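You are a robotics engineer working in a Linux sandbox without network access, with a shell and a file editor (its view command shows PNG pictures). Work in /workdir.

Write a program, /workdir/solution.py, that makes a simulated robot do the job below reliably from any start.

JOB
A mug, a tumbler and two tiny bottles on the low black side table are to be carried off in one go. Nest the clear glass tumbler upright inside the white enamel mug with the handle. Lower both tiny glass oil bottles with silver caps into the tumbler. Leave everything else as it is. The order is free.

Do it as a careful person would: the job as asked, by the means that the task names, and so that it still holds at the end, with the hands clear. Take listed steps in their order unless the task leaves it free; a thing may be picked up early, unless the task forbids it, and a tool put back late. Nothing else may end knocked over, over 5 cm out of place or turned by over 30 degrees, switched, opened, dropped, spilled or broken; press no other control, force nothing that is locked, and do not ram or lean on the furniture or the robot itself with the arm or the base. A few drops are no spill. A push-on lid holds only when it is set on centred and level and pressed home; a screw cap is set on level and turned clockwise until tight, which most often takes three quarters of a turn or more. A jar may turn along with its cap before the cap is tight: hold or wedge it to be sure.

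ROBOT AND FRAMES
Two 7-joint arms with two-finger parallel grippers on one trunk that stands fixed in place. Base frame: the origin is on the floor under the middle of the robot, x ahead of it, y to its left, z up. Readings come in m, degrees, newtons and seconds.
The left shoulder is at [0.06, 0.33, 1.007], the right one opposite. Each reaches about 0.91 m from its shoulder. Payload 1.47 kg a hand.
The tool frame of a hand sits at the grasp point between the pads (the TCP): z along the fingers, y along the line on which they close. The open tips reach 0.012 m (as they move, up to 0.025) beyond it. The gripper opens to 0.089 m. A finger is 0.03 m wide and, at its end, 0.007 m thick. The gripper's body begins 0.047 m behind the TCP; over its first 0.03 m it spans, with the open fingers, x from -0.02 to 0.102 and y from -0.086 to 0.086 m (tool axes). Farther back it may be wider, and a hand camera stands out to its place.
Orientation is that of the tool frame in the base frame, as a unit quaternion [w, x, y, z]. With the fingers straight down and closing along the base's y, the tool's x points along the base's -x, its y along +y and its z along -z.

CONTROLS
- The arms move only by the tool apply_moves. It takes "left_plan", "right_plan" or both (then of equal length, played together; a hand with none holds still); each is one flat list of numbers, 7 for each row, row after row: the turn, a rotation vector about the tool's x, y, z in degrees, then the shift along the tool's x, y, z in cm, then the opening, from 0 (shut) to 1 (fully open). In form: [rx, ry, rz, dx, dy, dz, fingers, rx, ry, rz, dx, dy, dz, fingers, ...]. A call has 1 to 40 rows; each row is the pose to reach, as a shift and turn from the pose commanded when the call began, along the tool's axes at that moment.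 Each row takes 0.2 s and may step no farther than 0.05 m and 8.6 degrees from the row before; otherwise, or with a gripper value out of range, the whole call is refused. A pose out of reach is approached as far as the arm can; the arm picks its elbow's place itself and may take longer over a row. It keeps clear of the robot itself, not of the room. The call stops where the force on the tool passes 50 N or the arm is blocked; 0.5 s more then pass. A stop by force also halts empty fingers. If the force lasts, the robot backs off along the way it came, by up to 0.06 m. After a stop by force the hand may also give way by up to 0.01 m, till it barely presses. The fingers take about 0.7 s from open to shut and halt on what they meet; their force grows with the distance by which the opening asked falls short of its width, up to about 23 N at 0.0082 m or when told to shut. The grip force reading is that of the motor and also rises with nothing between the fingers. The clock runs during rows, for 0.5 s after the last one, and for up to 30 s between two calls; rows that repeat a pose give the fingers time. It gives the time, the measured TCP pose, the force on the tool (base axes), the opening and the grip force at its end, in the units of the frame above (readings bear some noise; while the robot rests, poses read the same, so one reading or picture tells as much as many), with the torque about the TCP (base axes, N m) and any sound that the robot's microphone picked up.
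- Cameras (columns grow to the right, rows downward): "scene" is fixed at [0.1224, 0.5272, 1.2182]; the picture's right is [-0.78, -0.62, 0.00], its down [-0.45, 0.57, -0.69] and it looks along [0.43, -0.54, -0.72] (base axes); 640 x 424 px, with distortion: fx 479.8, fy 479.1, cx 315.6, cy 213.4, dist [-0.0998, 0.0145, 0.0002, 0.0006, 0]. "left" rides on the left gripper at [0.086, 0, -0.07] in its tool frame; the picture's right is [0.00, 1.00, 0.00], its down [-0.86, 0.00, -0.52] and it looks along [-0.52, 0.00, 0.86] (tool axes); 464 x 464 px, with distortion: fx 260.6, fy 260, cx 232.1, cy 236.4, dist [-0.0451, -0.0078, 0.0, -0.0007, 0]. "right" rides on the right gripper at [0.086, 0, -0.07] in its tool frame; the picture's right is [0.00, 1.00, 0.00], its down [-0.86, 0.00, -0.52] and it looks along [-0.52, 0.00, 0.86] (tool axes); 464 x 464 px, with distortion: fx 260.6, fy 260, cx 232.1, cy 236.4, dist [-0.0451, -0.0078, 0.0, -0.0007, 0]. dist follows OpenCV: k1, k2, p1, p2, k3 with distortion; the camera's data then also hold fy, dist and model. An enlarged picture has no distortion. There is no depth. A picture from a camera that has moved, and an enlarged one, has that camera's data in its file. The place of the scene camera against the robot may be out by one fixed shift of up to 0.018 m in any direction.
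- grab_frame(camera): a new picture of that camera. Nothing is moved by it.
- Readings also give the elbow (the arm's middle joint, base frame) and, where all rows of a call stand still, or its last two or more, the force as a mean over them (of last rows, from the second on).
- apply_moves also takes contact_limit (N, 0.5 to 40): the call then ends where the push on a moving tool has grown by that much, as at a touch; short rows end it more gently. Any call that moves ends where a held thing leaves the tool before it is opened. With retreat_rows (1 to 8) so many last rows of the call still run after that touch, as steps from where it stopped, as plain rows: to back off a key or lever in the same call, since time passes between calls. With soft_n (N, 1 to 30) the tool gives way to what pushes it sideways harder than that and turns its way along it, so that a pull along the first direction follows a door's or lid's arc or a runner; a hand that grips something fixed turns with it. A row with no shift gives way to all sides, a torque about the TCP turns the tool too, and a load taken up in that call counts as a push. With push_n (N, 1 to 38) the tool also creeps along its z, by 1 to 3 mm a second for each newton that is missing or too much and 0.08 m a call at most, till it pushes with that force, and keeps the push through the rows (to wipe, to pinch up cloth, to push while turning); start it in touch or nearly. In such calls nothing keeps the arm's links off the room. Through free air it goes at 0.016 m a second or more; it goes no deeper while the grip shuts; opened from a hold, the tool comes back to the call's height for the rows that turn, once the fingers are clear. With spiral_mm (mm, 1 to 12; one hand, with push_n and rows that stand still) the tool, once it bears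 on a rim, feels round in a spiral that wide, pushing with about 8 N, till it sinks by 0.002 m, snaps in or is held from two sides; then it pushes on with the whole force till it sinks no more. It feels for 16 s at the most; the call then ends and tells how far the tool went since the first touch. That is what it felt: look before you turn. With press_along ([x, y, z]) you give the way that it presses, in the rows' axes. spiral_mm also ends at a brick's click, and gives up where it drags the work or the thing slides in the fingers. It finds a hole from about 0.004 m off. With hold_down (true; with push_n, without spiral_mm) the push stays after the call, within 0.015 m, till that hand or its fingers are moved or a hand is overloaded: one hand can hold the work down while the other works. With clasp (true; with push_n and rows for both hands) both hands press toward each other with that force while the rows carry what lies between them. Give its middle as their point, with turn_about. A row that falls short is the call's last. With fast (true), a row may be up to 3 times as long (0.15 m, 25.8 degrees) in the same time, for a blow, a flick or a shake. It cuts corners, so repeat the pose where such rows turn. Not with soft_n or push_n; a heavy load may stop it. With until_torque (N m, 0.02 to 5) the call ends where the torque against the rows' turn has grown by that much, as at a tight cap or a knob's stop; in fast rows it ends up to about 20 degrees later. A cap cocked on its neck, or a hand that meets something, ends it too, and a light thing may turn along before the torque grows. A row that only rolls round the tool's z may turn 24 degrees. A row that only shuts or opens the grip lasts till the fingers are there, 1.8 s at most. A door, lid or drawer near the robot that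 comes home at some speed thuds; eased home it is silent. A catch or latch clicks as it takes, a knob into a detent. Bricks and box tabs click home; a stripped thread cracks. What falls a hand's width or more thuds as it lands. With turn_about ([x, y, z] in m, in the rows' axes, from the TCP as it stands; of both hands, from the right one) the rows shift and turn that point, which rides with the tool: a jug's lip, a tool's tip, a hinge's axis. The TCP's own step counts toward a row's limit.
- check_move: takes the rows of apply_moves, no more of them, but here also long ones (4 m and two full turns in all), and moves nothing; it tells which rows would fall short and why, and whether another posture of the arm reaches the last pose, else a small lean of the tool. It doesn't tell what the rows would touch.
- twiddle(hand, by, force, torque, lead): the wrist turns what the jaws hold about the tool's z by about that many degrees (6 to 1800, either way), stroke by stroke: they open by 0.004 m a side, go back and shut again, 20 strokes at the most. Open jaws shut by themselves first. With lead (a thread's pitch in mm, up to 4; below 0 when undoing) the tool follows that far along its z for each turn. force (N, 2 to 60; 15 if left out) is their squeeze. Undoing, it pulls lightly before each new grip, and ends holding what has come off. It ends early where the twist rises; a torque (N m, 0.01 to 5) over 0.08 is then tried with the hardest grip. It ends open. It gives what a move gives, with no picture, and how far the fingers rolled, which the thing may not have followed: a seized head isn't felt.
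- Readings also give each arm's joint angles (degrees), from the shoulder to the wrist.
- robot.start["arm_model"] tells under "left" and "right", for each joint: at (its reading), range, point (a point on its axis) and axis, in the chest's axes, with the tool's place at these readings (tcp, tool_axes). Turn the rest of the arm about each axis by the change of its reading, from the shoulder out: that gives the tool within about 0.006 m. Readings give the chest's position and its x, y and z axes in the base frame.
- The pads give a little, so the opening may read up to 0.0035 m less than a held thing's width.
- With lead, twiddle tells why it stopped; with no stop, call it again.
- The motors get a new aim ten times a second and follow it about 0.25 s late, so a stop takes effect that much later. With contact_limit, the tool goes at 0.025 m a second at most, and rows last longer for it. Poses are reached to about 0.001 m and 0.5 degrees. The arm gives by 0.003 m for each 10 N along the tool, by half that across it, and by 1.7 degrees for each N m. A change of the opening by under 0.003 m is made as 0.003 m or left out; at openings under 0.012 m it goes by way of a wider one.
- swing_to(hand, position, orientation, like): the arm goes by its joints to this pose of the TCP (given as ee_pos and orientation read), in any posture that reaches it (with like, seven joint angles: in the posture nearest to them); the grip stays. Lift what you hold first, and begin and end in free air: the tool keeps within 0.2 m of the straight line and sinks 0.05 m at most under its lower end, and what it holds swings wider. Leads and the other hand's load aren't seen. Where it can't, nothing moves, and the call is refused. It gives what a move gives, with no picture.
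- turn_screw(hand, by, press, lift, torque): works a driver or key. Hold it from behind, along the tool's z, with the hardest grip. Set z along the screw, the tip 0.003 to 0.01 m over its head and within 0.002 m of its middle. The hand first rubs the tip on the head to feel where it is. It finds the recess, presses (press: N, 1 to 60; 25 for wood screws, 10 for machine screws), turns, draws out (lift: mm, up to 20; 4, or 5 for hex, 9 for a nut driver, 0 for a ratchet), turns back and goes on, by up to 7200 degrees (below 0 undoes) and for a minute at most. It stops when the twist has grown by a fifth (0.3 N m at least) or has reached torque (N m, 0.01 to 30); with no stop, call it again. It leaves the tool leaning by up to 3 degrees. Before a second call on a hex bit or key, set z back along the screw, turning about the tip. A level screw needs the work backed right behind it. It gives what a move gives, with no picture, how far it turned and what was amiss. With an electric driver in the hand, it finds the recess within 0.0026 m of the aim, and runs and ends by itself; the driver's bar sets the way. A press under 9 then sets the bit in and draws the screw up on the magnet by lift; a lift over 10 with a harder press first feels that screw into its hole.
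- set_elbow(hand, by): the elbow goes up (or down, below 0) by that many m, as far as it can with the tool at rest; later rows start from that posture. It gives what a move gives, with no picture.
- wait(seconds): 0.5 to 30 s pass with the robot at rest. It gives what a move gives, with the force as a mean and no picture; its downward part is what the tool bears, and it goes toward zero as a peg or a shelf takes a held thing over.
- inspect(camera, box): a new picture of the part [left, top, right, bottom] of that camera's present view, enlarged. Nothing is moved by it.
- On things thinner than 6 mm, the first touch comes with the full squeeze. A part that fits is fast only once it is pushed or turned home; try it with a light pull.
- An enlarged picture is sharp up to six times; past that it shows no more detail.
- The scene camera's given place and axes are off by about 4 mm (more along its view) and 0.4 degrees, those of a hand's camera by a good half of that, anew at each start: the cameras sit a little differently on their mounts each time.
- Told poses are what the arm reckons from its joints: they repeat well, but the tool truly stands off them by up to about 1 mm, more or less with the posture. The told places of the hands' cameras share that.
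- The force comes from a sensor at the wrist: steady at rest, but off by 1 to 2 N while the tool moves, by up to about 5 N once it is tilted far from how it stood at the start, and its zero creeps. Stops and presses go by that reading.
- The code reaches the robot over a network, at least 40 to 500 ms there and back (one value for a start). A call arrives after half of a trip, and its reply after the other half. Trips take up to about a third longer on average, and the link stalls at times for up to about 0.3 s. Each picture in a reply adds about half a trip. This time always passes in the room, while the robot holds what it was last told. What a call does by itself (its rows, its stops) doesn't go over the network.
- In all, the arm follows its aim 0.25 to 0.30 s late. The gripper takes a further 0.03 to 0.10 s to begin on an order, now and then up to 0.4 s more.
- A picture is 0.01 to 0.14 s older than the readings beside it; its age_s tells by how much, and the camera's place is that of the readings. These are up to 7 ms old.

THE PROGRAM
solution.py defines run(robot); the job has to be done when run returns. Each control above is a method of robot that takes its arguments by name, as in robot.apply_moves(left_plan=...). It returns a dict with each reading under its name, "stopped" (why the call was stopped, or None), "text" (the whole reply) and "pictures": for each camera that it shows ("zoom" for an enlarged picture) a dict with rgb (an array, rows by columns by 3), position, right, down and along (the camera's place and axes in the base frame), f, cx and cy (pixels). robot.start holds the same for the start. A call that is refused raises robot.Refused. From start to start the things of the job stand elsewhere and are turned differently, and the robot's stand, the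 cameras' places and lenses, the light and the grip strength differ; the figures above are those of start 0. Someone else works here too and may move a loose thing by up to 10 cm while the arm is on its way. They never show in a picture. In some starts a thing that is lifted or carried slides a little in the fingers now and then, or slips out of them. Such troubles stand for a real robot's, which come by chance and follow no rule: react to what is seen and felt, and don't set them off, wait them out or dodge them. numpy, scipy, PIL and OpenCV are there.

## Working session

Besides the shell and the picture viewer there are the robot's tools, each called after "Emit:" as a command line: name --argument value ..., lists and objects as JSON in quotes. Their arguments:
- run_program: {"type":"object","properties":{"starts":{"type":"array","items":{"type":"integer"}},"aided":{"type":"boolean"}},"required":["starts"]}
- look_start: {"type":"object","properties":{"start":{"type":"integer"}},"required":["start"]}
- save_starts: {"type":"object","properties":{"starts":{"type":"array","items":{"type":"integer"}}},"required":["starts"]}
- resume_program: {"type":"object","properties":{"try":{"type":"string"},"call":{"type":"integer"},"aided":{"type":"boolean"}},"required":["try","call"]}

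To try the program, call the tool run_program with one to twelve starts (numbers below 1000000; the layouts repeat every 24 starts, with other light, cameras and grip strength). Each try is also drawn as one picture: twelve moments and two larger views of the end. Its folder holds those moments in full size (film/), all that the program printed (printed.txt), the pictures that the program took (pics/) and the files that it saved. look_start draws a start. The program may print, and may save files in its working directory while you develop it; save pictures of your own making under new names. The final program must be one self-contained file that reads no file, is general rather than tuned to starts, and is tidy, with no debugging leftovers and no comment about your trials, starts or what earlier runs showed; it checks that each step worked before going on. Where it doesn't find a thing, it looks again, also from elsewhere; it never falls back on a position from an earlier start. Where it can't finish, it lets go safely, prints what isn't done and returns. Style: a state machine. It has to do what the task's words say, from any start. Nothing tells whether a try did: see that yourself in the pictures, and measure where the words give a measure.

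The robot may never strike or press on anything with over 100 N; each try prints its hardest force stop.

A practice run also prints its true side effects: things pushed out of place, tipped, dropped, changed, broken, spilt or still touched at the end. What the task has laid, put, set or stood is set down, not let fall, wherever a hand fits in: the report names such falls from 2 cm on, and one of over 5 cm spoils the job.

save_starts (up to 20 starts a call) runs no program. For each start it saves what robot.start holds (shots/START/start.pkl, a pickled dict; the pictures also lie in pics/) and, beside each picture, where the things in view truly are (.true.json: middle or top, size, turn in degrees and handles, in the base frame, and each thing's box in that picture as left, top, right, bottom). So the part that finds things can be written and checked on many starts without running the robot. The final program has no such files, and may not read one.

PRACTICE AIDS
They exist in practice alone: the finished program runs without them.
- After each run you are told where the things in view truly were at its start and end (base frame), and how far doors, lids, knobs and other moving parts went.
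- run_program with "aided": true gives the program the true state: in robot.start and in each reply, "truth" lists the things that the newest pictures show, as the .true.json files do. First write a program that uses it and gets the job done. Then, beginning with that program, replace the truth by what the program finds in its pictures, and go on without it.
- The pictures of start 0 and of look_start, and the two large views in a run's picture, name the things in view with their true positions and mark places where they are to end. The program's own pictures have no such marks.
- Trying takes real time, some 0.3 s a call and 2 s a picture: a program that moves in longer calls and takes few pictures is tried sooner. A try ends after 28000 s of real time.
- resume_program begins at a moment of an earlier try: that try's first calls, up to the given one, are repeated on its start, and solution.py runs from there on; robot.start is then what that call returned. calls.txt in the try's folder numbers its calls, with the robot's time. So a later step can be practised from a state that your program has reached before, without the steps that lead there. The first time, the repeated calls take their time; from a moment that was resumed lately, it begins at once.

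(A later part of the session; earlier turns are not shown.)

```bash
cd /workdir; wc -l src/*.py; cat src/a_head.py src/b_arm.py src/c_room.py
```

```text
  104 src/a_head.py
  118 src/b_arm.py
  122 src/c_room.py
  135 src/e_view.py
   48 src/f_table.py
   57 src/g_cues.py
  122 src/h_hand.py
  166 src/i_plan.py
  128 src/j_sight.py
  463 src/k_job.py
 1463 total
"""Nest the glass tumbler in the enamel mug and lower both tiny oil bottles into the tumbler.

The program is a state machine (class Job). It finds the table and the things on it in its
pictures, calibrates the hand cameras on the fingers, and plans each motion against a model
of the arms and the room. A bottle that cannot be taken from above and brought to the tumbler
by one hand is first stood on a free spot of the table. Lengths are in metres.
"""
import itertools
from dataclasses import dataclass

import cv2
import numpy as np
from scipy import ndimage
from scipy.sparse import coo_matrix
from scipy.sparse.csgraph import dijkstra
from scipy.spatial.transform import Rotation

UP = np.array([0.0, 0.0, 1.0])
FULL_OPEN = 0.0889
MOST_STRETCH = 0.645    # from shoulder to wrist, a little short of the straight arm
LEAST_GAP = 0.002       # to other things, on slow straight moves
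SWING_GAP = 0.02        # to other things, while an arm swings by its joints
LOOK_BACK = 0.05        # how far behind a grasp the hand takes its last look
SPINS = 105             # degrees by which a carried thing may be turned, either way

TABLE_TOP = 0.45
TABLE_SIZE = (0.55, 0.50)


class Trouble(Exception):
    """A step did not work out; the state machine decides what follows."""


# ---------------------------------------------------------------- geometry

def unit(v):
    v = np.asarray(v, float)
    return v / np.linalg.norm(v, axis=-1, keepdims=True)


def heading(degrees):
    a = np.radians(degrees)
    return np.stack([np.cos(a), np.sin(a), np.zeros_like(a)], -1)


def bearing(v):
    return float(np.degrees(np.arctan2(v[1], v[0])))


def at_height(p, z):
    return np.array([p[0], p[1], z], float)


def flat_distance(a, b):
    return np.linalg.norm(np.asarray(a)[..., :2] - np.asarray(b)[..., :2], axis=-1)


def turn(axis, degrees):
    return Rotation.from_rotvec(unit(axis) * np.radians(degrees)).as_matrix()


def angle_between(a, b):
    return np.degrees(Rotation.from_matrix(a.T @ b).magnitude())


def tool_axes(yaw, tilt=0.0):
    """Fingers down with the camera on the side `yaw`, then pointed toward that side by `tilt`."""
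    x = heading(yaw)
    axes = np.stack([x, np.cross(-UP, x), -UP], 1)
    return axes @ turn([0, 1, 0], tilt)


@dataclass
class Pose:
    p: np.ndarray
    R: np.ndarray

    def shifted(self, by):
        return Pose(self.p + by, self.R)

    def backed(self, by):
        """Drawn back along the fingers."""
        return Pose(self.p - by * self.R[:, 2], self.R)

    def to_base(self, local):
        return self.p + np.asarray(local) @ self.R.T

    def to_local(self, points):
        return (np.asarray(points) - self.p) @ self.R

    def carrying(self, local):
        """The pose of something that rides on this frame."""
        return Pose(self.to_base(local.p), self.R @ local.R)


def poses_between(a, b, step, step_degrees):
    """Evenly spaced poses on the straight way from a to b, without a itself."""
    spin = Rotation.from_matrix(a.R.T @ b.R).as_rotvec()
    n = int(max(1, np.ceil(np.linalg.norm(b.p - a.p) / step),
                np.ceil(np.degrees(np.linalg.norm(spin)) / step_degrees)))
    return [Pose(a.p + (b.p - a.p) * k / n, a.R @ Rotation.from_rotvec(spin * k / n).as_matrix())
            for k in range(1, n + 1)]


# ---------------------------------------------------------------- the arms' shape and motion

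# Edges (from, to) of an open finger's outline as its camera sees it; y counts from the pad's face.
FINGER_EDGES = np.array([[(0.0124, 0.0109, -0.0213), (0.0124, 0.0109, -0.0083)],
                         [(0.0124, 0.0062, 0.0137), (0.0124, 0.0025, 0.0137)],
                         [(0.0092, 0.0, 0.0104), (-0.0108, 0.0, 0.0104)],
                         [(-0.0140, 0.0, 0.0064), (-0.0140, 0.0, -0.0216)]])


def tip_reach(opening):
    """How far the finger tips stand beyond the TCP at this opening."""
    return np.sqrt(0.055 ** 2 - (opening / 2 - 0.009) ** 2) - 0.030


def hand_spheres(opening):
    """Spheres (x, y, z, radius in the tool frame) that cover the gripper and its camera."""
    tip, half = tip_reach(opening), opening / 2
    swing = np.arcsin((half - 0.009) / 0.055) + np.radians(33)
    spheres = []
    for side in (-1, 1):
        for x in (-0.0105, 0.0, 0.0105):
            spheres += [(x, side * (half + 0.003 + back / 20), tip - back, 0.004 + back / 25)
                        for back in (0.004, 0.013, 0.023, 0.033)]
        spheres += [(x, side * (half + 0.011), tip - 0.046, 0.010) for x in (-0.008, 0.008)]
        spheres += [(0, side * (half + 0.026), tip - 0.061, 0.012),
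                    (0, side * (0.035 + 0.044 * np.sin(swing)), -0.091 + 0.044 * np.cos(swing), 0.012)]
        spheres += [(0, side * 0.030, -0.068, 0.027), (0, side * 0.022, -0.100, 0.035),
                    (0, side * 0.012, -0.132, 0.040)]
    spheres += [(0, 0, -0.068, 0.027), (-0.040, 0, -0.105, 0.028), (0, -0.044, -0.165, 0.015),
                (0.088, 0, -0.076, 0.022), (0.066, 0, -0.094, 0.012), (0.048, 0, -0.108, 0.012),
                (0, 0, -0.170, 0.041), (0, 0, -0.205, 0.045), (0, 0, -0.245, 0.052)]
    return np.array(spheres)


class Arm:
    """Kinematics of one arm for batches of joint angles (radians), in the base frame."""

    def __init__(self, model, chest):
        self.zero = np.radians(model["at"])
        self.low, self.high = np.radians(model["range"]).T
        self.points = chest.to_base(model["point"])
        self.axes = unit(np.array(model["axis"]) @ chest.R.T)
        self.tcp = chest.to_base(model["tcp"])
        self.tool = Rotation.from_matrix(chest.R @ np.array(model["tool_axes"]).T).as_matrix()
        self.cross = [np.cross(np.eye(3), axis) for axis in self.axes]
        self.shoulder = self.points[1]
        upper, elbow, wrist = self.points[2:5]
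        fore = self.axes[4] * ((elbow - wrist) @ self.axes[4])
        links = [(1, self.shoulder + (upper - self.shoulder) * k, 0.080) for k in (0.0, 0.3, 0.6)]
        links += [(3, elbow + self.axes[3] * k, 0.085) for k in (-0.035, 0.035)]
        links += [(3, wrist + fore * k, 0.062) for k in (0.9, 0.7, 0.55)]
        links += [(4, wrist + fore * k, 0.070) for k in (0.38, 0.2)]
        links += [(4, wrist + self.axes[5] * k, 0.056) for k in (-0.035, 0.0, 0.035)]
        self.link_index = [link[0] for link in links]
        self.link_centres = np.array([link[1] for link in links])
        self.link_radii = np.array([link[2] for link in links])

    def frames(self, q):
        """Rotation and shift of each link against the arm's reference posture."""
        R = np.broadcast_to(np.eye(3), (len(q), 3, 3))
        t = np.zeros((len(q), 3))
        out = []
        for j, K in enumerate(self.cross):
            a = (q[:, j] - self.zero[j])[:, None, None]
            joint = np.eye(3) + np.sin(a) * K + (1 - np.cos(a)) * (K @ K)
            turned = R @ joint
            t = t + R @ self.points[j] - turned @ self.points[j]
            R = turned
            out.append((R, t))
        return out

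    def forward(self, q):
        R, t = self.frames(q)[-1]
        return R @ self.tcp + t, R @ self.tool

    def pose(self, q):
        p, R = self.forward(q[None])
        return Pose(p[0], R[0])

    def solve(self, p, R, q, held=None):
        """Joint angles near q for the tool poses p, R, and whether each pose is reached.
        The joint `held` keeps its angle."""
        q, margin = np.array(q, float), np.radians(4)
        reached, todo = np.zeros(len(q), bool), np.arange(len(q))
        for _ in range(24):
            frames = self.frames(q[todo])
            tcp = frames[-1][0] @ self.tcp + frames[-1][1]
            spin = Rotation.from_matrix(R[todo] @ (frames[-1][0] @ self.tool).transpose(0, 2, 1)).as_rotvec()
            error = np.concatenate([p[todo] - tcp, 0.25 * spin], 1)
            size = np.linalg.norm(error, axis=1)
            axes = np.stack([F @ self.axes[j] * (j != held) for j, (F, _) in enumerate(frames)], 1)
            points = np.stack([F @ self.points[j] + t for j, (F, t) in enumerate(frames)], 1)
            J = np.concatenate([np.cross(axes, tcp[:, None] - points), 0.25 * axes], 2)
            damping = (1e-5 + 0.02 * size)[:, None, None] * np.eye(6)
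            step = (J @ np.linalg.solve(J.transpose(0, 2, 1) @ J + damping, error[..., None]))[..., 0]
            step /= np.maximum(1, np.abs(step).max(1, keepdims=True) / 0.4)
            q[todo] = np.clip(q[todo] + step, self.low + margin, self.high - margin)
            reached[todo] = size < 5e-4
            todo = todo[size >= 5e-4]
            if not len(todo):
                break
        return q, reached & (self.stretch(q) < MOST_STRETCH)

    def stretch(self, q):
        """Distance from the shoulder to the wrist; it is largest with a straight elbow."""
        R, t = self.frames(q)[4]
        return np.linalg.norm(R @ self.points[4] + t - self.shoulder, axis=1)

    def spheres(self, q, on_tool):
        """Centres (n, m, 3) and radii (m) of the links' spheres followed by those on the tool."""
        frames = self.frames(q)
        links = [frames[j][0] @ c + frames[j][1] for j, c in zip(self.link_index, self.link_centres)]
        R, t = frames[-1]
        tool = (self.tcp + on_tool[:, :3] @ self.tool.T) @ R.transpose(0, 2, 1) + t[:, None]
        return (np.concatenate([np.stack(links, 1), tool], 1),
                np.concatenate([self.link_radii, on_tool[:, 3]]))


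# ---------------------------------------------------------------- the things and the room

NESTED_FOOT = 0.021     # the nested tumbler's foot over the table
WEDGE = 0.022           # it may bind in the mug up to this far over that seat
NESTED_FEET = NESTED_FOOT + np.linspace(0, WEDGE, 12)
GLASS_FLOOR = 0.011     # the tumbler's inner floor over its foot


@dataclass(eq=False)
class Thing:
    """A loose thing. `cover` lists upright cylinders (radius, height) that enclose it, `mark` is
    the level circle (radius, height) by which it is seen, and `foot` is where it was last seen."""
    name: str
    cover: tuple
    mark: tuple
    foot: np.ndarray = None

    @property
    def height(self):
        return max(height for _, height in self.cover)

    @property
    def top(self):
        """The middle of the mark."""
        return self.foot + self.mark[1] * UP

    def within(self, vessel, slack):
        """Whether the foot is inside the vessel, no farther than `slack` from its axis."""
        return (self.foot is not None and vessel.foot is not None
                and flat_distance(self.foot, vessel.foot) < slack and self.foot[2] < vessel.top[2] - 0.03)

    def spheres(self, tool):
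        """Spheres in the tool's frame that stand for the thing while it is held."""
        radius = self.cover[0][0]
        size = min(radius, 0.0125)
        round_it = heading(np.arange(0, 360, 45.0)) * (radius - size) if radius > size else np.zeros((1, 3))
        levels = np.linspace(size, self.height - size, 3)
        centres = (self.foot + round_it[:, None] + levels[:, None] * UP).reshape(-1, 3)
        return np.column_stack([tool.to_local(centres), np.full(len(centres), size)])


@dataclass(eq=False)
class Bottle(Thing):
    body_grip: float = 0.0     # the height at which slanted fingers take its body
    cap_grip: float = 0.0      # the height of the finger tips when they take its cap from above


def the_things():
    """The things of the job, then the two tall ones that stand in the way."""
    return (Thing("mug", ((0.046, 0.081), (0.078, 0.066)), (0.0435, 0.079)),
            Thing("tumbler", ((0.041, 0.092),), (0.0387, 0.092)),
            Bottle("tall bottle", ((0.012, 0.040), (0.008, 0.050)), (0.0065, 0.050), None, 0.030, 0.039),
            Bottle("short bottle", ((0.012, 0.022), (0.008, 0.028)), (0.0065, 0.028), None, 0.020, 0.022),
            Thing("tube", ((0.026, 0.06), (0.030, 0.11), (0.033, 0.145), (0.036, 0.183)), (0.023, 0.03)),
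            Thing("massager", ((0.048, 0.11), (0.035, 0.135), (0.018, 0.16), (0.012, 0.275)), (0.009, 0.258)))


# Boxes (low corner, high corner) that the arms keep out of, in the table's frame.
FURNITURE = np.array([
    [0.0, 0.0, 0.0, *TABLE_SIZE, TABLE_TOP - 0.012],   # the table, less the room that fingers need
    [0.562, -0.062, 0.0, 1.2, 0.5, 0.737],             # the rack to its right
    [0.588, -0.040, 0.0, 1.2, 0.5, 0.785],             # the mixer on the rack, in three steps
    [0.588, 0.058, 0.0, 1.2, 0.5, 0.835],
    [0.588, 0.178, 0.0, 1.2, 0.5, 0.925],
    [0.27, 0.275, 0.0, 0.51, 0.5, 0.56],               # the telephone, in two steps
    [0.27, 0.335, 0.0, 0.51, 0.5, 0.69],
    [0.09, 0.335, 0.0, 0.28, 0.5, 0.52],               # the case beside it
    [-0.206, 0.238, 0.0, -0.166, 0.278, 2.0],          # the pole of the floor lamp
    [-2.0, 0.495, 0.0, 2.0, 1.0, 3.0],                 # the wall
])
# The same for the robot's own platform and the feet of its arms, in the base frame.
TRUNK = np.array([[-0.16, -0.48, 0.0, 0.16, 0.48, 0.74],
                  [-0.005, 0.265, 0.0, 0.125, 0.395, 0.88],
                  [-0.005, -0.395, 0.0, 0.125, -0.265, 0.88]])


def outside(*excess):
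    """The signed distance to a shape from how far a point exceeds it along each of its axes."""
    return np.sqrt(sum(np.maximum(e, 0) ** 2 for e in excess)) + np.minimum(np.maximum.reduce(excess), 0)


def from_boxes(points, boxes):
    x, y, z = np.moveaxis(points, -1, 0).astype(np.float32, order="C")
    nearest = np.inf
    for box in boxes.tolist():
        excess = [np.maximum(box[k] - c, c - box[k + 3]) for k, c in enumerate((x, y, z))]
        nearest = np.minimum(nearest, outside(*excess))
    return nearest


class Room:
    """Distances to the furniture, which goes with the table, and to the loose things."""

    def __init__(self, table, things):
        self.table, self.things = table, things

    def distance(self, points, ignore=()):
        """A large thing that has not been seen may stand anywhere on the table."""
        unseen = [[0, 0, 0, *TABLE_SIZE, TABLE_TOP + thing.height] for thing in self.things
                  if thing.foot is None and not isinstance(thing, Bottle)]
        nearest = np.minimum(from_boxes(self.table.to_local(points), np.vstack([FURNITURE, *unseen])),
                             from_boxes(points, TRUNK))
        for thing in self.things:
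            if thing.foot is not None and thing not in ignore:
                across = flat_distance(points, thing.foot)
                for radius, height in thing.cover:
                    nearest = np.minimum(nearest, outside(across - radius, points[..., 2] - thing.foot[2] - height))
        return nearest

    def from_furniture(self, points):
        """How far places on the table are from the fixed things on and beside it."""
        return from_boxes(self.table.to_local(points), FURNITURE[1:])

    def from_edge(self, points):
        """How far points lie inside the outline of the table."""
        local = self.table.to_local(points)[..., :2]
        return np.minimum(local, TABLE_SIZE - local).min(-1)

    def on_table(self, x, y):
        return self.table.to_base([x, y, TABLE_TOP])
```

```bash
cd /workdir; cat src/k_job.py
```

```text
# ---------------------------------------------------------------- the job

ROOMY = 0.007           # a margin beyond which no better plan is looked for
SQUEEZE = 0.009         # asked under a thing's width for the full grip
TWISTS = (0, 13, 6.5, -6.5)
DEEPEST_TIPS = 0.047    # how far the nearly shut fingers fit into the tumbler
OFF_MIDDLE = 0.017      # where a bottle stands in the tumbler
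MOST_SETBACKS = 10
# Points on the table (x, y) that each hand looks at, and from which side (degrees from straight out).
SURVEY = {"left": ((0.30, 0.15, -100), (0.14, 0.14, 0), (0.20, 0.22, 100)),
          "right": ((0.35, 0.10, -100), (0.47, 0.10, 0), (0.42, 0.18, 100))}


@dataclass
class Transfer:
    """What is to be picked up, how it may be gripped and where it may go."""
    thing: Thing
    grasps: list            # tool poses
    width: float            # of the part that is gripped
    opening: float          # of the fingers while they close in and draw back
    carry_height: float     # of the thing's foot
    aims: object            # tool axes -> [(place for the thing's foot, merit of that place)]
    finish: object          # the state that sets it down
    into: tuple = ()        # what it goes into, and what else is in there
    likings: object = 0.0   # added to the merits of the grasps
    # Filled in by planning:
    margin: float = -np.inf     # the least room that the plan leaves
    hand: Hand = None
    posture: np.ndarray = None
    grasp: Pose = None
    way: list = None        # from the lifted grasp to over the aim


@dataclass
class Load:
    """What a hand holds, its foot in the tool's frame and the opening on it."""
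    thing: Thing
    offset: np.ndarray
    opening: float


class Job:
    """The state machine. Each state is a method that returns the next state, or None at the end."""

    def __init__(self, robot):
        readings = dict(robot.start)
        self.hands = [Hand(name, robot, readings) for name in ("left", "right")]
        self.things = the_things()
        self.mug, self.tumbler, self.tall, self.short = self.things[:4]
        self.room = Room(None, self.things)
        self.planner = Planner(self.room)
        self.sight = Sight(self.hands, self.room)
        self.transfer = None
        self.resting = set()
        self.setbacks = 0

    def run(self):
        state = self.orient
        while state:
            try:
                state = state()
            except Trouble as trouble:
                print(f"{state.__name__}: {trouble}")
                self.setbacks += 1
                state = self.recover if self.setbacks < MOST_SETBACKS else self.give_up

    @property
    def hand(self):
        """The hand that does the present transfer."""
        return self.transfer.hand

    # ------------------------------------------------------------ states: looking and choosing

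    def orient(self):
        views = []
        for hand in self.hands:
            hand.move(Pose(at_height(hand.pose.p, 0.96), hand.pose.R))
            views.append(hand.wide_view())
            hand.swing(hand.joints - np.copysign(np.radians(160 - 50 * self.setbacks % 150), hand.joints[6]) * np.eye(7)[6])
            views.append(hand.wide_view())
        self.sight.find_table(views)
        return self.survey

    def survey(self):
        views = []
        for hand in self.hands[::-1]:
            self.use(hand)
            hand.set_fingers(FULL_OPEN)
            for x, y, side in SURVEY[hand.name][::1 if hand.joints[6] < 0 else -1]:
                self.go_to_viewpoint(hand, self.room.on_table(x, y), side + (0, 0, 35, -35)[self.setbacks % 4])
                views.append(hand.wide_view())
        self.sight.find_things(views)
        return self.check if self.sight.nested() else self.choose

    def choose(self):
        found = [bottle for bottle in self.waiting() if bottle.foot is not None]
        if not self.sight.nested():
            options = [self.plan(self.nesting())]
        elif not found:
            return self.check
        else:
            options = []
            for bottle in found:
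                options.append(self.plan(self.lowering(bottle)))
                if options[-1].margin < ROOMY:
                    options.append(self.plan(self.fetching(bottle)))
                if max(option.margin for option in options) > LEAST_GAP:
                    break
        best = max(options, key=lambda option: option.margin)
        if best.hand is None:
            raise Trouble(f"no hand can take the {best.thing.name} to where it belongs")
        self.transfer = best
        return self.approach

    def check(self):
        hand = self.nearest_hand(self.mug)
        self.go_over_mug(hand)
        self.confirm(hand, self.tumbler)
        unseen = self.sight.look_into(hand)
        if any(bottle.foot is not None for bottle in self.waiting()):
            return self.choose
        if unseen:
            raise Trouble(f"the {unseen[0].name} is not seen in the tumbler")
        return self.leave

    def leave(self):
        for hand in self.hands:
            self.rest(hand)
        print("The tumbler is nested in the mug and both bottles are in the tumbler.")
        return None

    # ------------------------------------------------------------ states: one transfer

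    def approach(self):
        transfer, hand, thing = self.transfer, self.hand, self.transfer.thing
        self.use(hand)
        self.swing(hand, transfer.posture)
        hand.asked = transfer.opening
        hand.move(transfer.grasp.backed(LOOK_BACK))
        planned = thing.foot
        self.confirm(hand, thing)
        if flat_distance(thing.foot, planned) > 0.005:
            return self.choose
        transfer.grasp = transfer.grasp.shifted(thing.foot - planned)
        return self.grip

    def grip(self):
        transfer, hand, thing = self.transfer, self.hand, self.transfer.thing
        hand.settle(transfer.grasp.backed(LOOK_BACK - 0.01))
        if hand.feel(transfer.grasp, 0.005, 4.0):
            raise Trouble(f"the fingers met something on their way to the {thing.name}")
        hand.settle(transfer.grasp)
        hand.set_fingers(transfer.width - SQUEEZE)
        if not -0.0045 < hand.opening - transfer.width < 0.002:
            raise Trouble(f"the fingers did not close on the {thing.name} as they should")
        hand.load = Load(thing, hand.pose.to_local(thing.foot), hand.opening)
        hand.move(Pose(at_height(transfer.grasp.p, transfer.way[0].p[2]), transfer.grasp.R), 0.012)
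        return self.carry

    def carry(self):
        transfer, hand = self.transfer, self.hand
        hand.travel(transfer.way[1:])
        hand.move(transfer.way[-1])
        return transfer.finish if self.aim_confirmed() else self.seek

    def seek(self):
        """The mug is not where it was: look for it from here, then from where the load was taken."""
        transfer, hand = self.transfer, self.hand
        self.setbacks += 1
        for way in (transfer.way[-1:], transfer.way[::-1]):
            hand.travel(way)
            if self.setbacks < MOST_SETBACKS and self.sight.find_mug_again(hand):
                joints = self.planner.postures(hand, way[-1].p[None], way[-1].R[None], hand_spheres(0.0),
                                               swivel=transfer.posture[2])[0][0]
                onward = self.route(hand, transfer, way[-1], joints, hand.load.offset)[0]
                if onward:
                    hand.travel(onward)
                    transfer.way = transfer.way[:len(transfer.way) + 1 - len(way)] + onward
                    if self.aim_confirmed():
                        return transfer.finish
                    break
        raise Trouble("the mug is not where it was")

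    def seat(self):
        """Neither the tumbler nor the mug is quite round, so the tumbler sinks deepest at some turns only."""
        hand, foot = self.hand, self.mug.foot + NESTED_FOOT * UP
        seats, loose = [self.placing(foot, twist) for twist in TWISTS], (WEDGE + 0.005) * UP
        hand.settle(seats[0].shifted((self.mug.mark[1] - NESTED_FOOT + 0.004) * UP))
        free = hand.weigh()
        if hand.feel(seats[0].shifted(loose), 0.003, 4.0):
            raise Trouble("the tumbler does not go into the mug")

        def sink(seat):
            hand.settle(seat.shifted(loose))
            hand.creep(seat.p[2] + 0.004, free)
            return hand.pose.p[2] - seat.p[2]

        heights = []
        for seat in seats:
            heights.append(sink(seat))
            if heights[-1] < 0.007:
                break
            hand.move(seat.shifted(loose))
            for _ in range(10):     # the mug may cling to the tumbler for a moment
                if hand.weigh() > free - LIGHT_TOUCH / 2:
                    break
        else:
            sink(seats[np.argmin(heights)])
        hand.follow(poses_between(hand.pose, hand.pose.shifted(-0.010 * UP), 0.001, 2), contact_limit=5.0)
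        self.let_go(FULL_OPEN)
        self.confirm(hand, self.tumbler)
        self.confirm(hand, self.mug)
        return self.choose

    def stand(self):
        self.set_down()
        self.confirm(self.hand, self.transfer.thing)
        return self.choose

    def lower(self):
        transfer, hand = self.transfer, self.hand
        floor = self.placing(transfer.aims(hand.pose.R)[0][0])
        deepest = self.tumbler.top[2] - DEEPEST_TIPS + tip_reach(hand.opening)
        hand.settle(Pose(at_height(floor.p, hand.pose.p[2]), floor.R))
        if not hand.feel(Pose(at_height(floor.p, max(floor.p[2] + 0.006, deepest)), floor.R), 0.003, 3.0):
            hand.creep(max(floor.p[2] - 0.005, deepest), hand.weigh())
        self.let_go(transfer.width + 0.005)
        hand.asked = FULL_OPEN
        hand.move(hand.pose.backed(0.05))
        return self.check

    # ------------------------------------------------------------ states: after a setback

    def recover(self):
        if self.room.table is None:
            return self.orient
        self.clear_hand()
        return self.survey

    def give_up(self):
        try:
            self.clear_hand()
            for hand in self.hands if self.room.table else ():
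                self.rest(hand)
        except Trouble as trouble:
            print(f"give_up: {trouble}")
        undone = ["nesting the tumbler in the mug"] * (not self.sight.nested())
        undone += [f"lowering the {bottle.name} into the tumbler" for bottle in self.waiting()]
        print("Not done:", "; ".join(undone) or "the last check")
        return None

    def clear_hand(self):
        """Break off the transfer: put back what is held, open the fingers and draw back."""
        if self.transfer is None:
            return
        transfer, hand = self.transfer, self.hand
        if hand.load:
            hand.move(Pose(at_height(hand.pose.p, transfer.way[0].p[2]), hand.pose.R), 0.005)
            here = np.argmin([flat_distance(pose.p, hand.pose.p) + 0.002 * angle_between(pose.R, hand.pose.R)
                              for pose in transfer.way])
            hand.move(transfer.way[here])
            hand.travel(transfer.way[here::-1])
            self.set_down()
        elif hand.asked < transfer.width + 0.001:
            hand.set_fingers(transfer.opening)
            hand.move(hand.pose.backed(LOOK_BACK), 0.01)
        self.transfer = None

    # ------------------------------------------------------------ what is where

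    def waiting(self):
        """The bottles that are not in the tumbler yet."""
        return [bottle for bottle in (self.tall, self.short) if not bottle.within(self.tumbler, 0.035)]

    def confirm(self, hand, thing):
        if not self.sight.confirm(hand, thing):
            raise Trouble(f"the {thing.name} is not where it was")

    def aim_confirmed(self):
        """Whether the vessels that the load goes into are where they were."""
        return all(self.sight.confirm(self.hand, vessel) for vessel in (self.mug, self.tumbler)
                   if vessel in self.transfer.into)

    def nearest_hand(self, thing):
        return min(self.hands, key=lambda hand: flat_distance(hand.arm.shoulder, thing.foot))

    # ------------------------------------------------------------ the transfers

    def nesting(self):
        """The transfer of the tumbler, taken by its outside, into the mug."""
        slants = list(itertools.product(range(0, 360, 10), (0, -12, 12)))
        grasps = [Pose(self.tumbler.top - 0.023 * UP, tool_axes(*slant)).backed(tip_reach(0.079)) for slant in slants]
        return Transfer(self.tumbler, grasps, 0.080, FULL_OPEN, self.mug.top[2] + 0.014,
                        lambda R: [(self.mug.foot + NESTED_FOOT * UP, 0.0)], self.seat, (self.mug,),
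                        np.array([-0.003 * bool(tilt) for _, tilt in slants]))

    def fetching(self, bottle):
        """The transfer of a bottle, taken by its body with slanted fingers, to a free spot."""
        grip = bottle.foot + bottle.body_grip * UP
        grasps = [Pose(grip, tool_axes(yaw, tilt)).backed(tip_reach(0.024) - 0.008)
                  for yaw in range(0, 360, 5) for tilt in (35, 45, 55)]
        spots = self.free_spots(bottle)
        return Transfer(bottle, grasps, 0.024, 0.033, TABLE_TOP + 0.012, lambda R: spots, self.stand)

    def lowering(self, bottle):
        """The transfer of a bottle by its cap to one side of the tumbler's floor, clear of the other bottle."""
        other = self.tall if bottle is self.short else self.short
        side = 1 if bottle is self.short else -1
        second = other not in self.waiting()

        def astray(yaw):
            """By how many degrees a tool at this yaw misses the side that the other bottle leaves free."""
            return second * np.abs((yaw - bearing(side * (self.tumbler.foot - other.foot)) + 180) % 360 - 180)

        def aims(R):
            yaw = bearing(R[:, 0])
            return [(self.tumbler.foot + GLASS_FLOOR * UP + side * OFF_MIDDLE * heading(yaw), -6e-4 * astray(yaw))]

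        yaws = np.arange(0, 360, 15)
        tcp = bottle.foot + (bottle.cap_grip + tip_reach(0.016)) * UP
        grasps = [Pose(tcp - side * 0.007 * heading(yaw), tool_axes(yaw)) for yaw in yaws]
        return Transfer(bottle, grasps, 0.016, 0.034, self.tumbler.top[2] + 0.012, aims, self.lower,
                        (self.tumbler, self.mug) + (other,) * second, -6e-4 * np.maximum(astray(yaws) - 75, 0))

    def free_spots(self, bottle):
        """Bare places on the table that the hand which reaches the tumbler can reach from above."""
        spots = np.array([self.room.on_table(x, y) for x in np.arange(0.05, 0.5, 0.025)
                          for y in np.arange(0.055, 0.2, 0.025)])
        space = self.sight.bare_around(spots)
        for thing in (thing for thing in self.things if thing.foot is not None):
            space = np.minimum(space, flat_distance(spots, thing.foot) - thing.cover[0][0] - 0.015)
        spots, space = spots[space > 0.025], space[space > 0.025]
        hand = self.nearest_hand(self.tumbler)
        poses = [Pose(spot + 0.047 * UP, tool_axes(yaw)) for spot in spots for yaw in range(0, 360, 30)]
        merit = self.planner.approaches(hand, poses, hand_spheres(0.034), (bottle,))[0].reshape(len(spots), -1).max(1)
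        liking = merit + 0.2 * np.minimum(space, 0.05) + 0.1 * np.minimum(self.room.from_edge(spots), 0.1)
        return [(spots[k], liking[k]) for k in np.flatnonzero(merit > ROOMY + 0.004)]

    def route(self, hand, transfer, start, joints, offset):
        """The level way from the lifted pose to over the best aim, and the least margin on it."""
        thing = transfer.thing
        finals, wishes = [], []
        for spin in range(-SPINS, SPINS + 1, 15):
            R = turn(UP, spin) @ start.R
            for foot, wish in transfer.aims(R):
                finals.append(Pose(foot - R @ offset, R))
                wishes.append(wish)
        merits = wishes + self.planner.approaches(hand, finals, hand_spheres(transfer.opening),
                                                  (thing, *transfer.into), joints[2])[0]
        possible = np.flatnonzero(merits > -np.inf)
        if not len(possible):
            return None, -np.inf
        goals = [Pose(at_height(finals[k].p, start.p[2]), finals[k].R) for k in possible]
        shape = np.vstack([hand_spheres(transfer.width), thing.spheres(Pose(thing.foot - start.R @ offset, start.R))])
        return self.planner.level_way(hand, start, joints, goals, merits[possible], shape, (thing,))

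    def plan(self, transfer):
        """Settle on the hand and the grasp that leave the most room over the whole transfer."""
        thing, options = transfer.thing, []
        for hand, swivel in itertools.product(self.hands, (0.0, 0.4, -0.4, 0.75, -0.75)):
            merit, joints = self.planner.approaches(hand, transfer.grasps, hand_spheres(transfer.opening),
                                                    (thing,), swivel)
            liking = transfer.likings - 0.0005 * np.abs(joints - hand.joints).max(1) - 0.004 * abs(swivel)
            options += [(merit[k] + liking[k], merit[k], hand, transfer.grasps[k], joints[k])
                        for k in np.argsort(-merit - liking)[:3] if merit[k] > -np.inf]
        for _, merit, hand, grasp, joints in sorted(options, key=lambda option: -option[0]):
            if merit > transfer.margin + 0.002:
                lifted = grasp.shifted((transfer.carry_height - thing.foot[2]) * UP)
                there, reached = hand.arm.solve(lifted.p[None], lifted.R[None], joints[None], held=2)
                if reached[0]:
                    way, margin = self.route(hand, transfer, lifted, there[0], grasp.to_local(thing.foot))
                    if min(merit, margin) > transfer.margin:
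                        transfer.margin, transfer.way = min(merit, margin), [lifted, *way]
                        transfer.hand, transfer.grasp, transfer.posture = hand, grasp, joints
            if transfer.margin > ROOMY:
                break
        return transfer

    # ------------------------------------------------------------ moving the empty hand

    def swing(self, hand, joints):
        other = self.hands[hand is self.hands[0]]
        shape = hand_spheres(hand.opening)
        if self.planner.gaps(hand, hand.joints[None], shape)[0] < SWING_GAP:
            ends, gap = self.planner.ways_out(hand, hand.joints[None], shape)
            if gap[0] > -np.inf:
                hand.move(hand.arm.pose(ends[0]))
        way = self.planner.swing_way(hand, joints, other)
        if way is None:
            raise Trouble(f"no clear way for the {hand.name} arm")
        self.resting.discard(hand)
        for goal in way:
            start = hand.joints
            if np.abs(goal - start).max() > 0.02:
                pieces = int(np.abs(goal - start)[:6].max() / np.radians(60)) + 1
                for k in range(1, pieces + 1):
                    hand.swing(start + (goal - start) * k / pieces)

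    def swing_to_best(self, hand, poses, wishes):
        p, R = np.array([pose.p for pose in poses]), np.array([pose.R for pose in poses])
        joints, gap = self.planner.postures(hand, p, R, hand_spheres(FULL_OPEN))
        merit = np.where(gap > SWING_GAP, np.minimum(gap, 2 * SWING_GAP) + wishes, -np.inf)
        if not np.isfinite(merit.max()):
            raise Trouble(f"the {hand.name} hand finds no free pose")
        self.swing(hand, joints[merit.argmax()])

    def rest(self, hand):
        if hand not in self.resting:
            wish = 0 if hand.name == "left" else -30
            yaws = wish + np.arange(-45, 46, 15)
            poses = [Pose(at_height(hand.arm.shoulder + 0.31 * heading(yaw), 0.95), tool_axes(yaw)) for yaw in yaws]
            self.swing_to_best(hand, poses, -1e-5 * np.abs(yaws - wish))
            self.resting.add(hand)

    def use(self, hand):
        """Get the other hand out of the way."""
        self.rest(self.hands[hand is self.hands[0]])

    def go_to_viewpoint(self, hand, target, side):
        """Look down on a point, with the camera turned by about `side` from straight out."""
        poses, wishes = [], []
        for off, tilt, distance in itertools.product(range(-60, 61, 15), (10, 20, 30, 40, 50), (0.38, 0.44, 0.5)):
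            R = tool_axes(bearing(target - hand.arm.shoulder) + side + off, tilt)
            poses.append(Pose(target - R @ (hand.camera.p + distance * hand.camera.R[:, 2]), R))
            wishes.append(-2e-4 * (abs(off) + abs(tilt - 25)) - 0.1 * distance)
        self.swing_to_best(hand, poses, np.array(wishes))

    def go_over_mug(self, hand):
        """Bring the camera straight over the nested tumbler."""
        self.use(hand)
        poses, wishes = [], []
        for yaw, tilt in itertools.product(range(0, 360, 15), (0, 15)):
            R = tool_axes(yaw, tilt)
            poses.append(Pose(self.tumbler.top + 0.20 * UP - R @ hand.camera.p, R))
            wishes.append(-1e-4 * angle_between(R, hand.pose.R))
        self.swing_to_best(hand, poses, np.array(wishes))

    # ------------------------------------------------------------ setting down

    def placing(self, foot, twist=0.0):
        """The tool's pose that brings the load's foot to this place, with the load upright."""
        grasp, hand = self.transfer.grasp, self.hand
        R = turn(UP, bearing((hand.pose.R @ grasp.R.T)[:, 0]) + twist) @ grasp.R
        return Pose(foot - R @ hand.load.offset, R)

    def set_down(self):
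        """Stand the load on the table right under the hand."""
        hand = self.hand
        down = self.placing(at_height(hand.pose.to_base(hand.load.offset), TABLE_TOP))
        if not (hand.feel(down.shifted(0.004 * UP), 0.003, 4.0) or hand.creep(down.p[2] - 0.006, hand.weigh())):
            print(f"the {hand.load.thing.name} is let go without a touch")
        self.let_go(self.transfer.opening)

    def let_go(self, opening):
        hand = self.hand
        hand.load.thing.foot = hand.pose.to_base(hand.load.offset)
        hand.load = None
        hand.set_fingers(opening)
        hand.move(hand.pose.backed(LOOK_BACK), 0.01)


def run(robot):
    Job(robot).run()
```

```bash
cd /workdir; cat src/j_sight.py; cat runs/018_start135/dev.txt
```

```text
# ---------------------------------------------------------------- keeping track of the things

class Sight:
    """Keeps the room up to date from the pictures that the hands take."""

    def __init__(self, hands, room):
        self.hands, self.room = hands, room
        self.mug, self.tumbler, *self.bottles, self.tube, self.massager = room.things
        self.first_views = [hand.first_view for hand in hands]      # kept until the first survey
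        self.bare = None            # a patch and, on it, the distance to anything that lies on the table

    def find_table(self, views):
        self.first_views += views
        within_reach = Pose(np.array([0.3, 0.15, 0.0]), turn(UP, -45))
        fits = table_fits(self.first_views, within_reach, 0.4, np.linspace(-30, 30, 51), 0.004)
        best, table = fits[0]
        rival = next(fit for fit, frame in fits if flat_distance(frame.p, table.p) > 0.06)
        if best < max(0.45, 1.12 * rival):
            raise Trouble("the table cannot be made out")
        self.room.table = table

    def find_things(self, views):
        if self.first_views:
            views = self.first_views + views
            for hand in self.hands:
                calibrate(hand, [view for view in views if view.hand is hand])
            self.room.table = table_fits(views, self.room.table, 0.03, np.linspace(-3, 3, 25), 0.0015)[0][1]
            self.first_views = []
        fine, coarse = (Patch(self.room.table, (0, 0), (TABLE_SIZE[0], 0.33), cell) for cell in (0.00125, 0.003))
        self.find_obstacles(views, coarse)
        self.find_vessels(views, fine)
        self.find_bottles(views, fine)
        needed = [thing for thing in self.room.things if thing not in self.bottles or not self.nested()]
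        missing = [thing.name for thing in needed if thing.foot is None]
        if missing:
            raise Trouble("not seen: " + ", ".join(missing))

    def find_obstacles(self, views, patch):
        column = white_column(views, patch, TABLE_TOP + np.linspace(0.02, 0.14, 5))
        knob = sum(wooden_knob(view, patch, TABLE_TOP + self.massager.mark[1]) for view in views)
        for thing, scores, least in ((self.tube, column, 0.62), (self.massager, knob, 0.9)):
            score, foot = patch.best(scores, TABLE_TOP)
            if score > least:
                thing.foot = foot
        cluttered = (lighter_than_table(views, patch, TABLE_TOP + 0.005) < 0.35).mean(0) < 0.15
        self.bare = patch, ndimage.distance_transform_edt(~cluttered) * patch.cell

    def find_vessels(self, views, patch):
        mug, tumbler = self.mug, self.tumbler
        score, foot = patch.best(sum(blue_rim(view, patch, TABLE_TOP + mug.mark[1]) for view in views), TABLE_TOP)
        if score < 0.2:
            raise Trouble("not seen: mug")
        self.move_mug(foot)
        rims = sum(glass_line(view, patch, TABLE_TOP + tumbler.mark[1]) for view in views)
        found = [patch.best(rims * (flat_distance(patch.flat, foot) > 0.075), TABLE_TOP)]
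        axis = Patch.around(foot, 0.004, patch.cell)
        for z in TABLE_TOP + NESTED_FEET:
            found.append(axis.best(sum(glass_line(view, axis, z + tumbler.mark[1]) for view in views) - 0.3, z))
        score, foot = max(found, key=lambda pair: pair[0])
        tumbler.foot = foot if score > 0.5 else None

    def find_bottles(self, views, patch):
        """A cap also shows, more weakly, at the height of the other one, so the strongest go first."""
        free = (self.room.from_furniture(patch.flat) > 0.005) & (flat_distance(patch.flat, self.mug.foot) > 0.08)
        found = []
        for bottle in self.bottles:
            spots = sum(cap_spot(view, patch, TABLE_TOP + bottle.mark[1]) for view in views)
            found += [(*peak, bottle) for peak in patch.peaks(spots * free, TABLE_TOP, 0.02, 2)]
            if not bottle.within(self.tumbler, 0.035):
                bottle.foot = None
        taken = {}
        for score, foot, bottle in sorted(found, key=lambda entry: -entry[0]):
            if score > 1.3 and bottle not in taken and all(flat_distance(foot, other) > 0.02 for other in taken.values()):
                taken[bottle] = bottle.foot = foot

    def nested(self):
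        return self.tumbler.within(self.mug, 0.008)

    def move_mug(self, foot):
        """What is in the mug goes with it."""
        for thing in (self.tumbler, *self.bottles):
            if thing.within(self.mug, 0.035):
                thing.foot = thing.foot + foot - self.mug.foot
        self.mug.foot = foot

    def confirm(self, hand, thing):
        """Take a close look at a thing and correct its place. Tells whether it is about where it was."""
        view = hand.close_view(thing.top, thing.mark[0] + 0.025)
        patch = Patch.around(thing.foot, 0.013, 0.0004)
        cue, least = {self.mug: (blue_rim, 0.3), self.tumbler: (glass_edges, 0.2)}.get(thing, (cap_edge, 0.25))
        heights = TABLE_TOP + NESTED_FEET if thing is self.tumbler and self.nested() else [TABLE_TOP]
        maps = np.array([cue(view, patch, z + thing.mark[1]) for z in heights])
        level = maps.max((1, 2)).argmax()
        score, foot = patch.best(maps[level] - np.median(maps), heights[level])
        if score < least or flat_distance(foot, thing.foot) > 0.012:
            return False
        thing.foot = foot
        return True

    def find_mug_again(self, hand):
        patch = Patch.around(self.mug.foot, 0.13, 0.00125)
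        score, foot = patch.best(blue_rim(hand.wide_view(), patch, self.mug.top[2]), TABLE_TOP)
        if score > 0.14:
            self.move_mug(foot)
        return score > 0.14

    def look_into(self, hand):
        """From straight above, find the caps of the bottles that are or may be in the tumbler.
        Returns those of them that are not seen."""
        floor = self.tumbler.foot[2] + GLASS_FLOOR
        patch = Patch.around(self.tumbler.foot, 0.027, 0.0004)
        scores = cap_edge(hand.close_view(self.tumbler.top, 0.05), patch, floor + 0.04)
        scores *= flat_distance(patch.flat, self.tumbler.foot) < 0.027
        caps = [foot for score, foot in patch.peaks(scores, floor, 0.015, 2) if score > 0.24]
        inside = [bottle for bottle in self.bottles if bottle.within(self.tumbler, 0.035)]
        sought = inside + [bottle for bottle in self.bottles if bottle.foot is None]
        while caps and sought:
            bottle = sought.pop(0)
            caps.sort(key=lambda foot: flat_distance(foot, bottle.foot) if bottle in inside else 0)
            bottle.foot = caps.pop(0)
        return sought

    def bare_around(self, spots):
        """The distances from spots on the table to anything that lay there at the last survey."""
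        patch, distance = self.bare
        return patch.read(distance, spots[None])[0]


   table [0.122 0.266 0.   ] -45.0
   survey mug [1 1 0] tumbler [0 1 0] tall bottle [-2  1  0] short bottle [-2  1  0] tube [ -2   3 -26] massager [1 0 0]
[46] plan tumbler seat left 0.012 5 12 [ 36  24   0 157  -4  12   0]
   confirm True tumbler [ 1 -1  0]
grip: the tumbler slipped out of the fingers
   survey mug [-1  1  0] tumbler [2 0 0] tall bottle [-1  1  0] short bottle [-1  0  0] tube [  0  -3 -26] massager [1 0 0]
[103] plan tumbler seat left 0.012 5 12 [ 35  24   0 157  -5  11   0]
   confirm True tumbler [ 2 -1  0]
grip: the tumbler slipped out of the fingers
   survey mug [0 0 0] tumbler [ 363 -115    0] tall bottle [-1  1  0] short bottle [0 1 0] tube [  0   1 -26] massager [1 0 0]
choose: no hand can take the tumbler to where it belongs
   survey mug [0 0 0] tumbler [-1  1  0] tall bottle [-1  1  0] short bottle [-2  1  0] tube [ -2  -1 -26] massager [1 0 0]
[206] plan tumbler seat left 0.012 -5 0 [  60   42  -43  141 -101  -28   78]
   confirm True tumbler [ 1 -1  0]
   confirm True mug [0 0 0]
   creep True tool yaw -20 foot 0.4836 (np.float64(0.482), array([-0.5,  1.1]), 0, -117.0, 136.0) 618.8:-2.6 .. 570.5:-2.5 569.9:-2.5 569.1:-2.2 568.9:-0.6
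   creep True tool yaw -7 foot 0.4903 (np.float64(0.488), array([0.1, 0.7]), 0, -103.0, 138.0) 582.7:-2.6 .. 577.4:-2.6 576.4:-2.6 575.9:-2.6 575.6:-1.2
   creep True tool yaw -13 foot 0.4903 (np.float64(0.489), array([-0.9,  0.7]), 0, -110.0, 138.0) 583.0:-2.5 .. 577.7:-2.8 577.0:-2.7 576.0:-2.7 575.6:-1.8
   creep True tool yaw -27 foot 0.4838 (np.float64(0.482), array([0.1, 0.7]), 1, -123.0, 138.0) 583.0:-2.6 .. 570.4:-2.9 570.4:-2.9 569.5:-2.9 569.1:-1.5
   creep True tool yaw -20 foot 0.4796 (np.float64(0.478), array([-0.9,  0.7]), 1, -117.0, 138.0) 582.5:-2.8 .. 567.1:-2.7 566.3:-2.8 565.4:-2.8 564.9:-1.9
   let go tumbler [0.0827 0.2574 0.4793] true [0.0821 0.2562 0.477 ]
   confirm True tumbler [1 0 0]
   confirm True mug [1 0 0]
[365] plan tall bottle stand right 0.0053 80 35 [ 34  59   0 130  -1 -44   0]
   confirm True tall bottle [-1  0  0]
   let go tall bottle [0.4494 0.0546 0.45  ] true [0.4498 0.0554 0.45  ]
   confirm True tall bottle [-1  0  0]
[409] plan tall bottle lower left 0.012 -60 0 [ 40  49   0 107   0  25 -65]
   confirm True tall bottle [-1  0  0]
   confirm True mug [0 0 0]
   confirm True tumbler [1 0 0]
   let go tall bottle [0.0706 0.2703 0.4828] true [0.0708 0.2704 0.483 ]
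   confirm True tumbler [1 1 0]
   into tall bottle [ 0  3 -1] short bottle [-2  1  0] []
[465] plan short bottle stand right 0.0135 50 45 [ 51  70   0 122  39 -53  10]
   confirm True short bottle [0 0 0]
   let go short bottle [0.4494 0.0545 0.4498] true [0.4498 0.0554 0.45  ]
   confirm True short bottle [0 0 0]
[505] plan short bottle lower left 0.012 -75 0 [ 46  51   0 107   0  22 -74]
   confirm True short bottle [ 0 -1  0]
grip: the short bottle slipped out of the fingers
   survey mug [-1  0  0] tumbler None tall bottle None short bottle None tube [  0  -3 -26] massager [1 0 0]
survey: not seen: tumbler, tall bottle, short bottle
   survey mug [0 1 0] tumbler None tall bottle None short bottle None tube [  0  -3 -26] massager [1 0 0]
survey: not seen: tumbler, tall bottle, short bottle
   survey mug [-1  0  0] tumbler [ 256 -321  -21] tall bottle None short bottle None tube [  0   1 -26] massager [1 0 0]
survey: not seen: tall bottle, short bottle
   survey mug [-1  0  0] tumbler None tall bottle None short bottle None tube [ -2  -1 -26] massager [1 0 0]
survey: not seen: tumbler, tall bottle, short bottle
   survey mug [1 0 0] tumbler None tall bottle None short bottle None tube [  0  -3 -26] massager [1 0 0]
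survey: not seen: tumbler, tall bottle, short bottle
   survey mug [-1  0  0] tumbler None tall bottle None short bottle None tube [  0  -3 -26] massager [1 0 0]
survey: not seen: tumbler, tall bottle, short bottle
Not done: nesting the tumbler in the mug; lowering the tall bottle into the tumbler; lowering the short bottle into the tumbler
```

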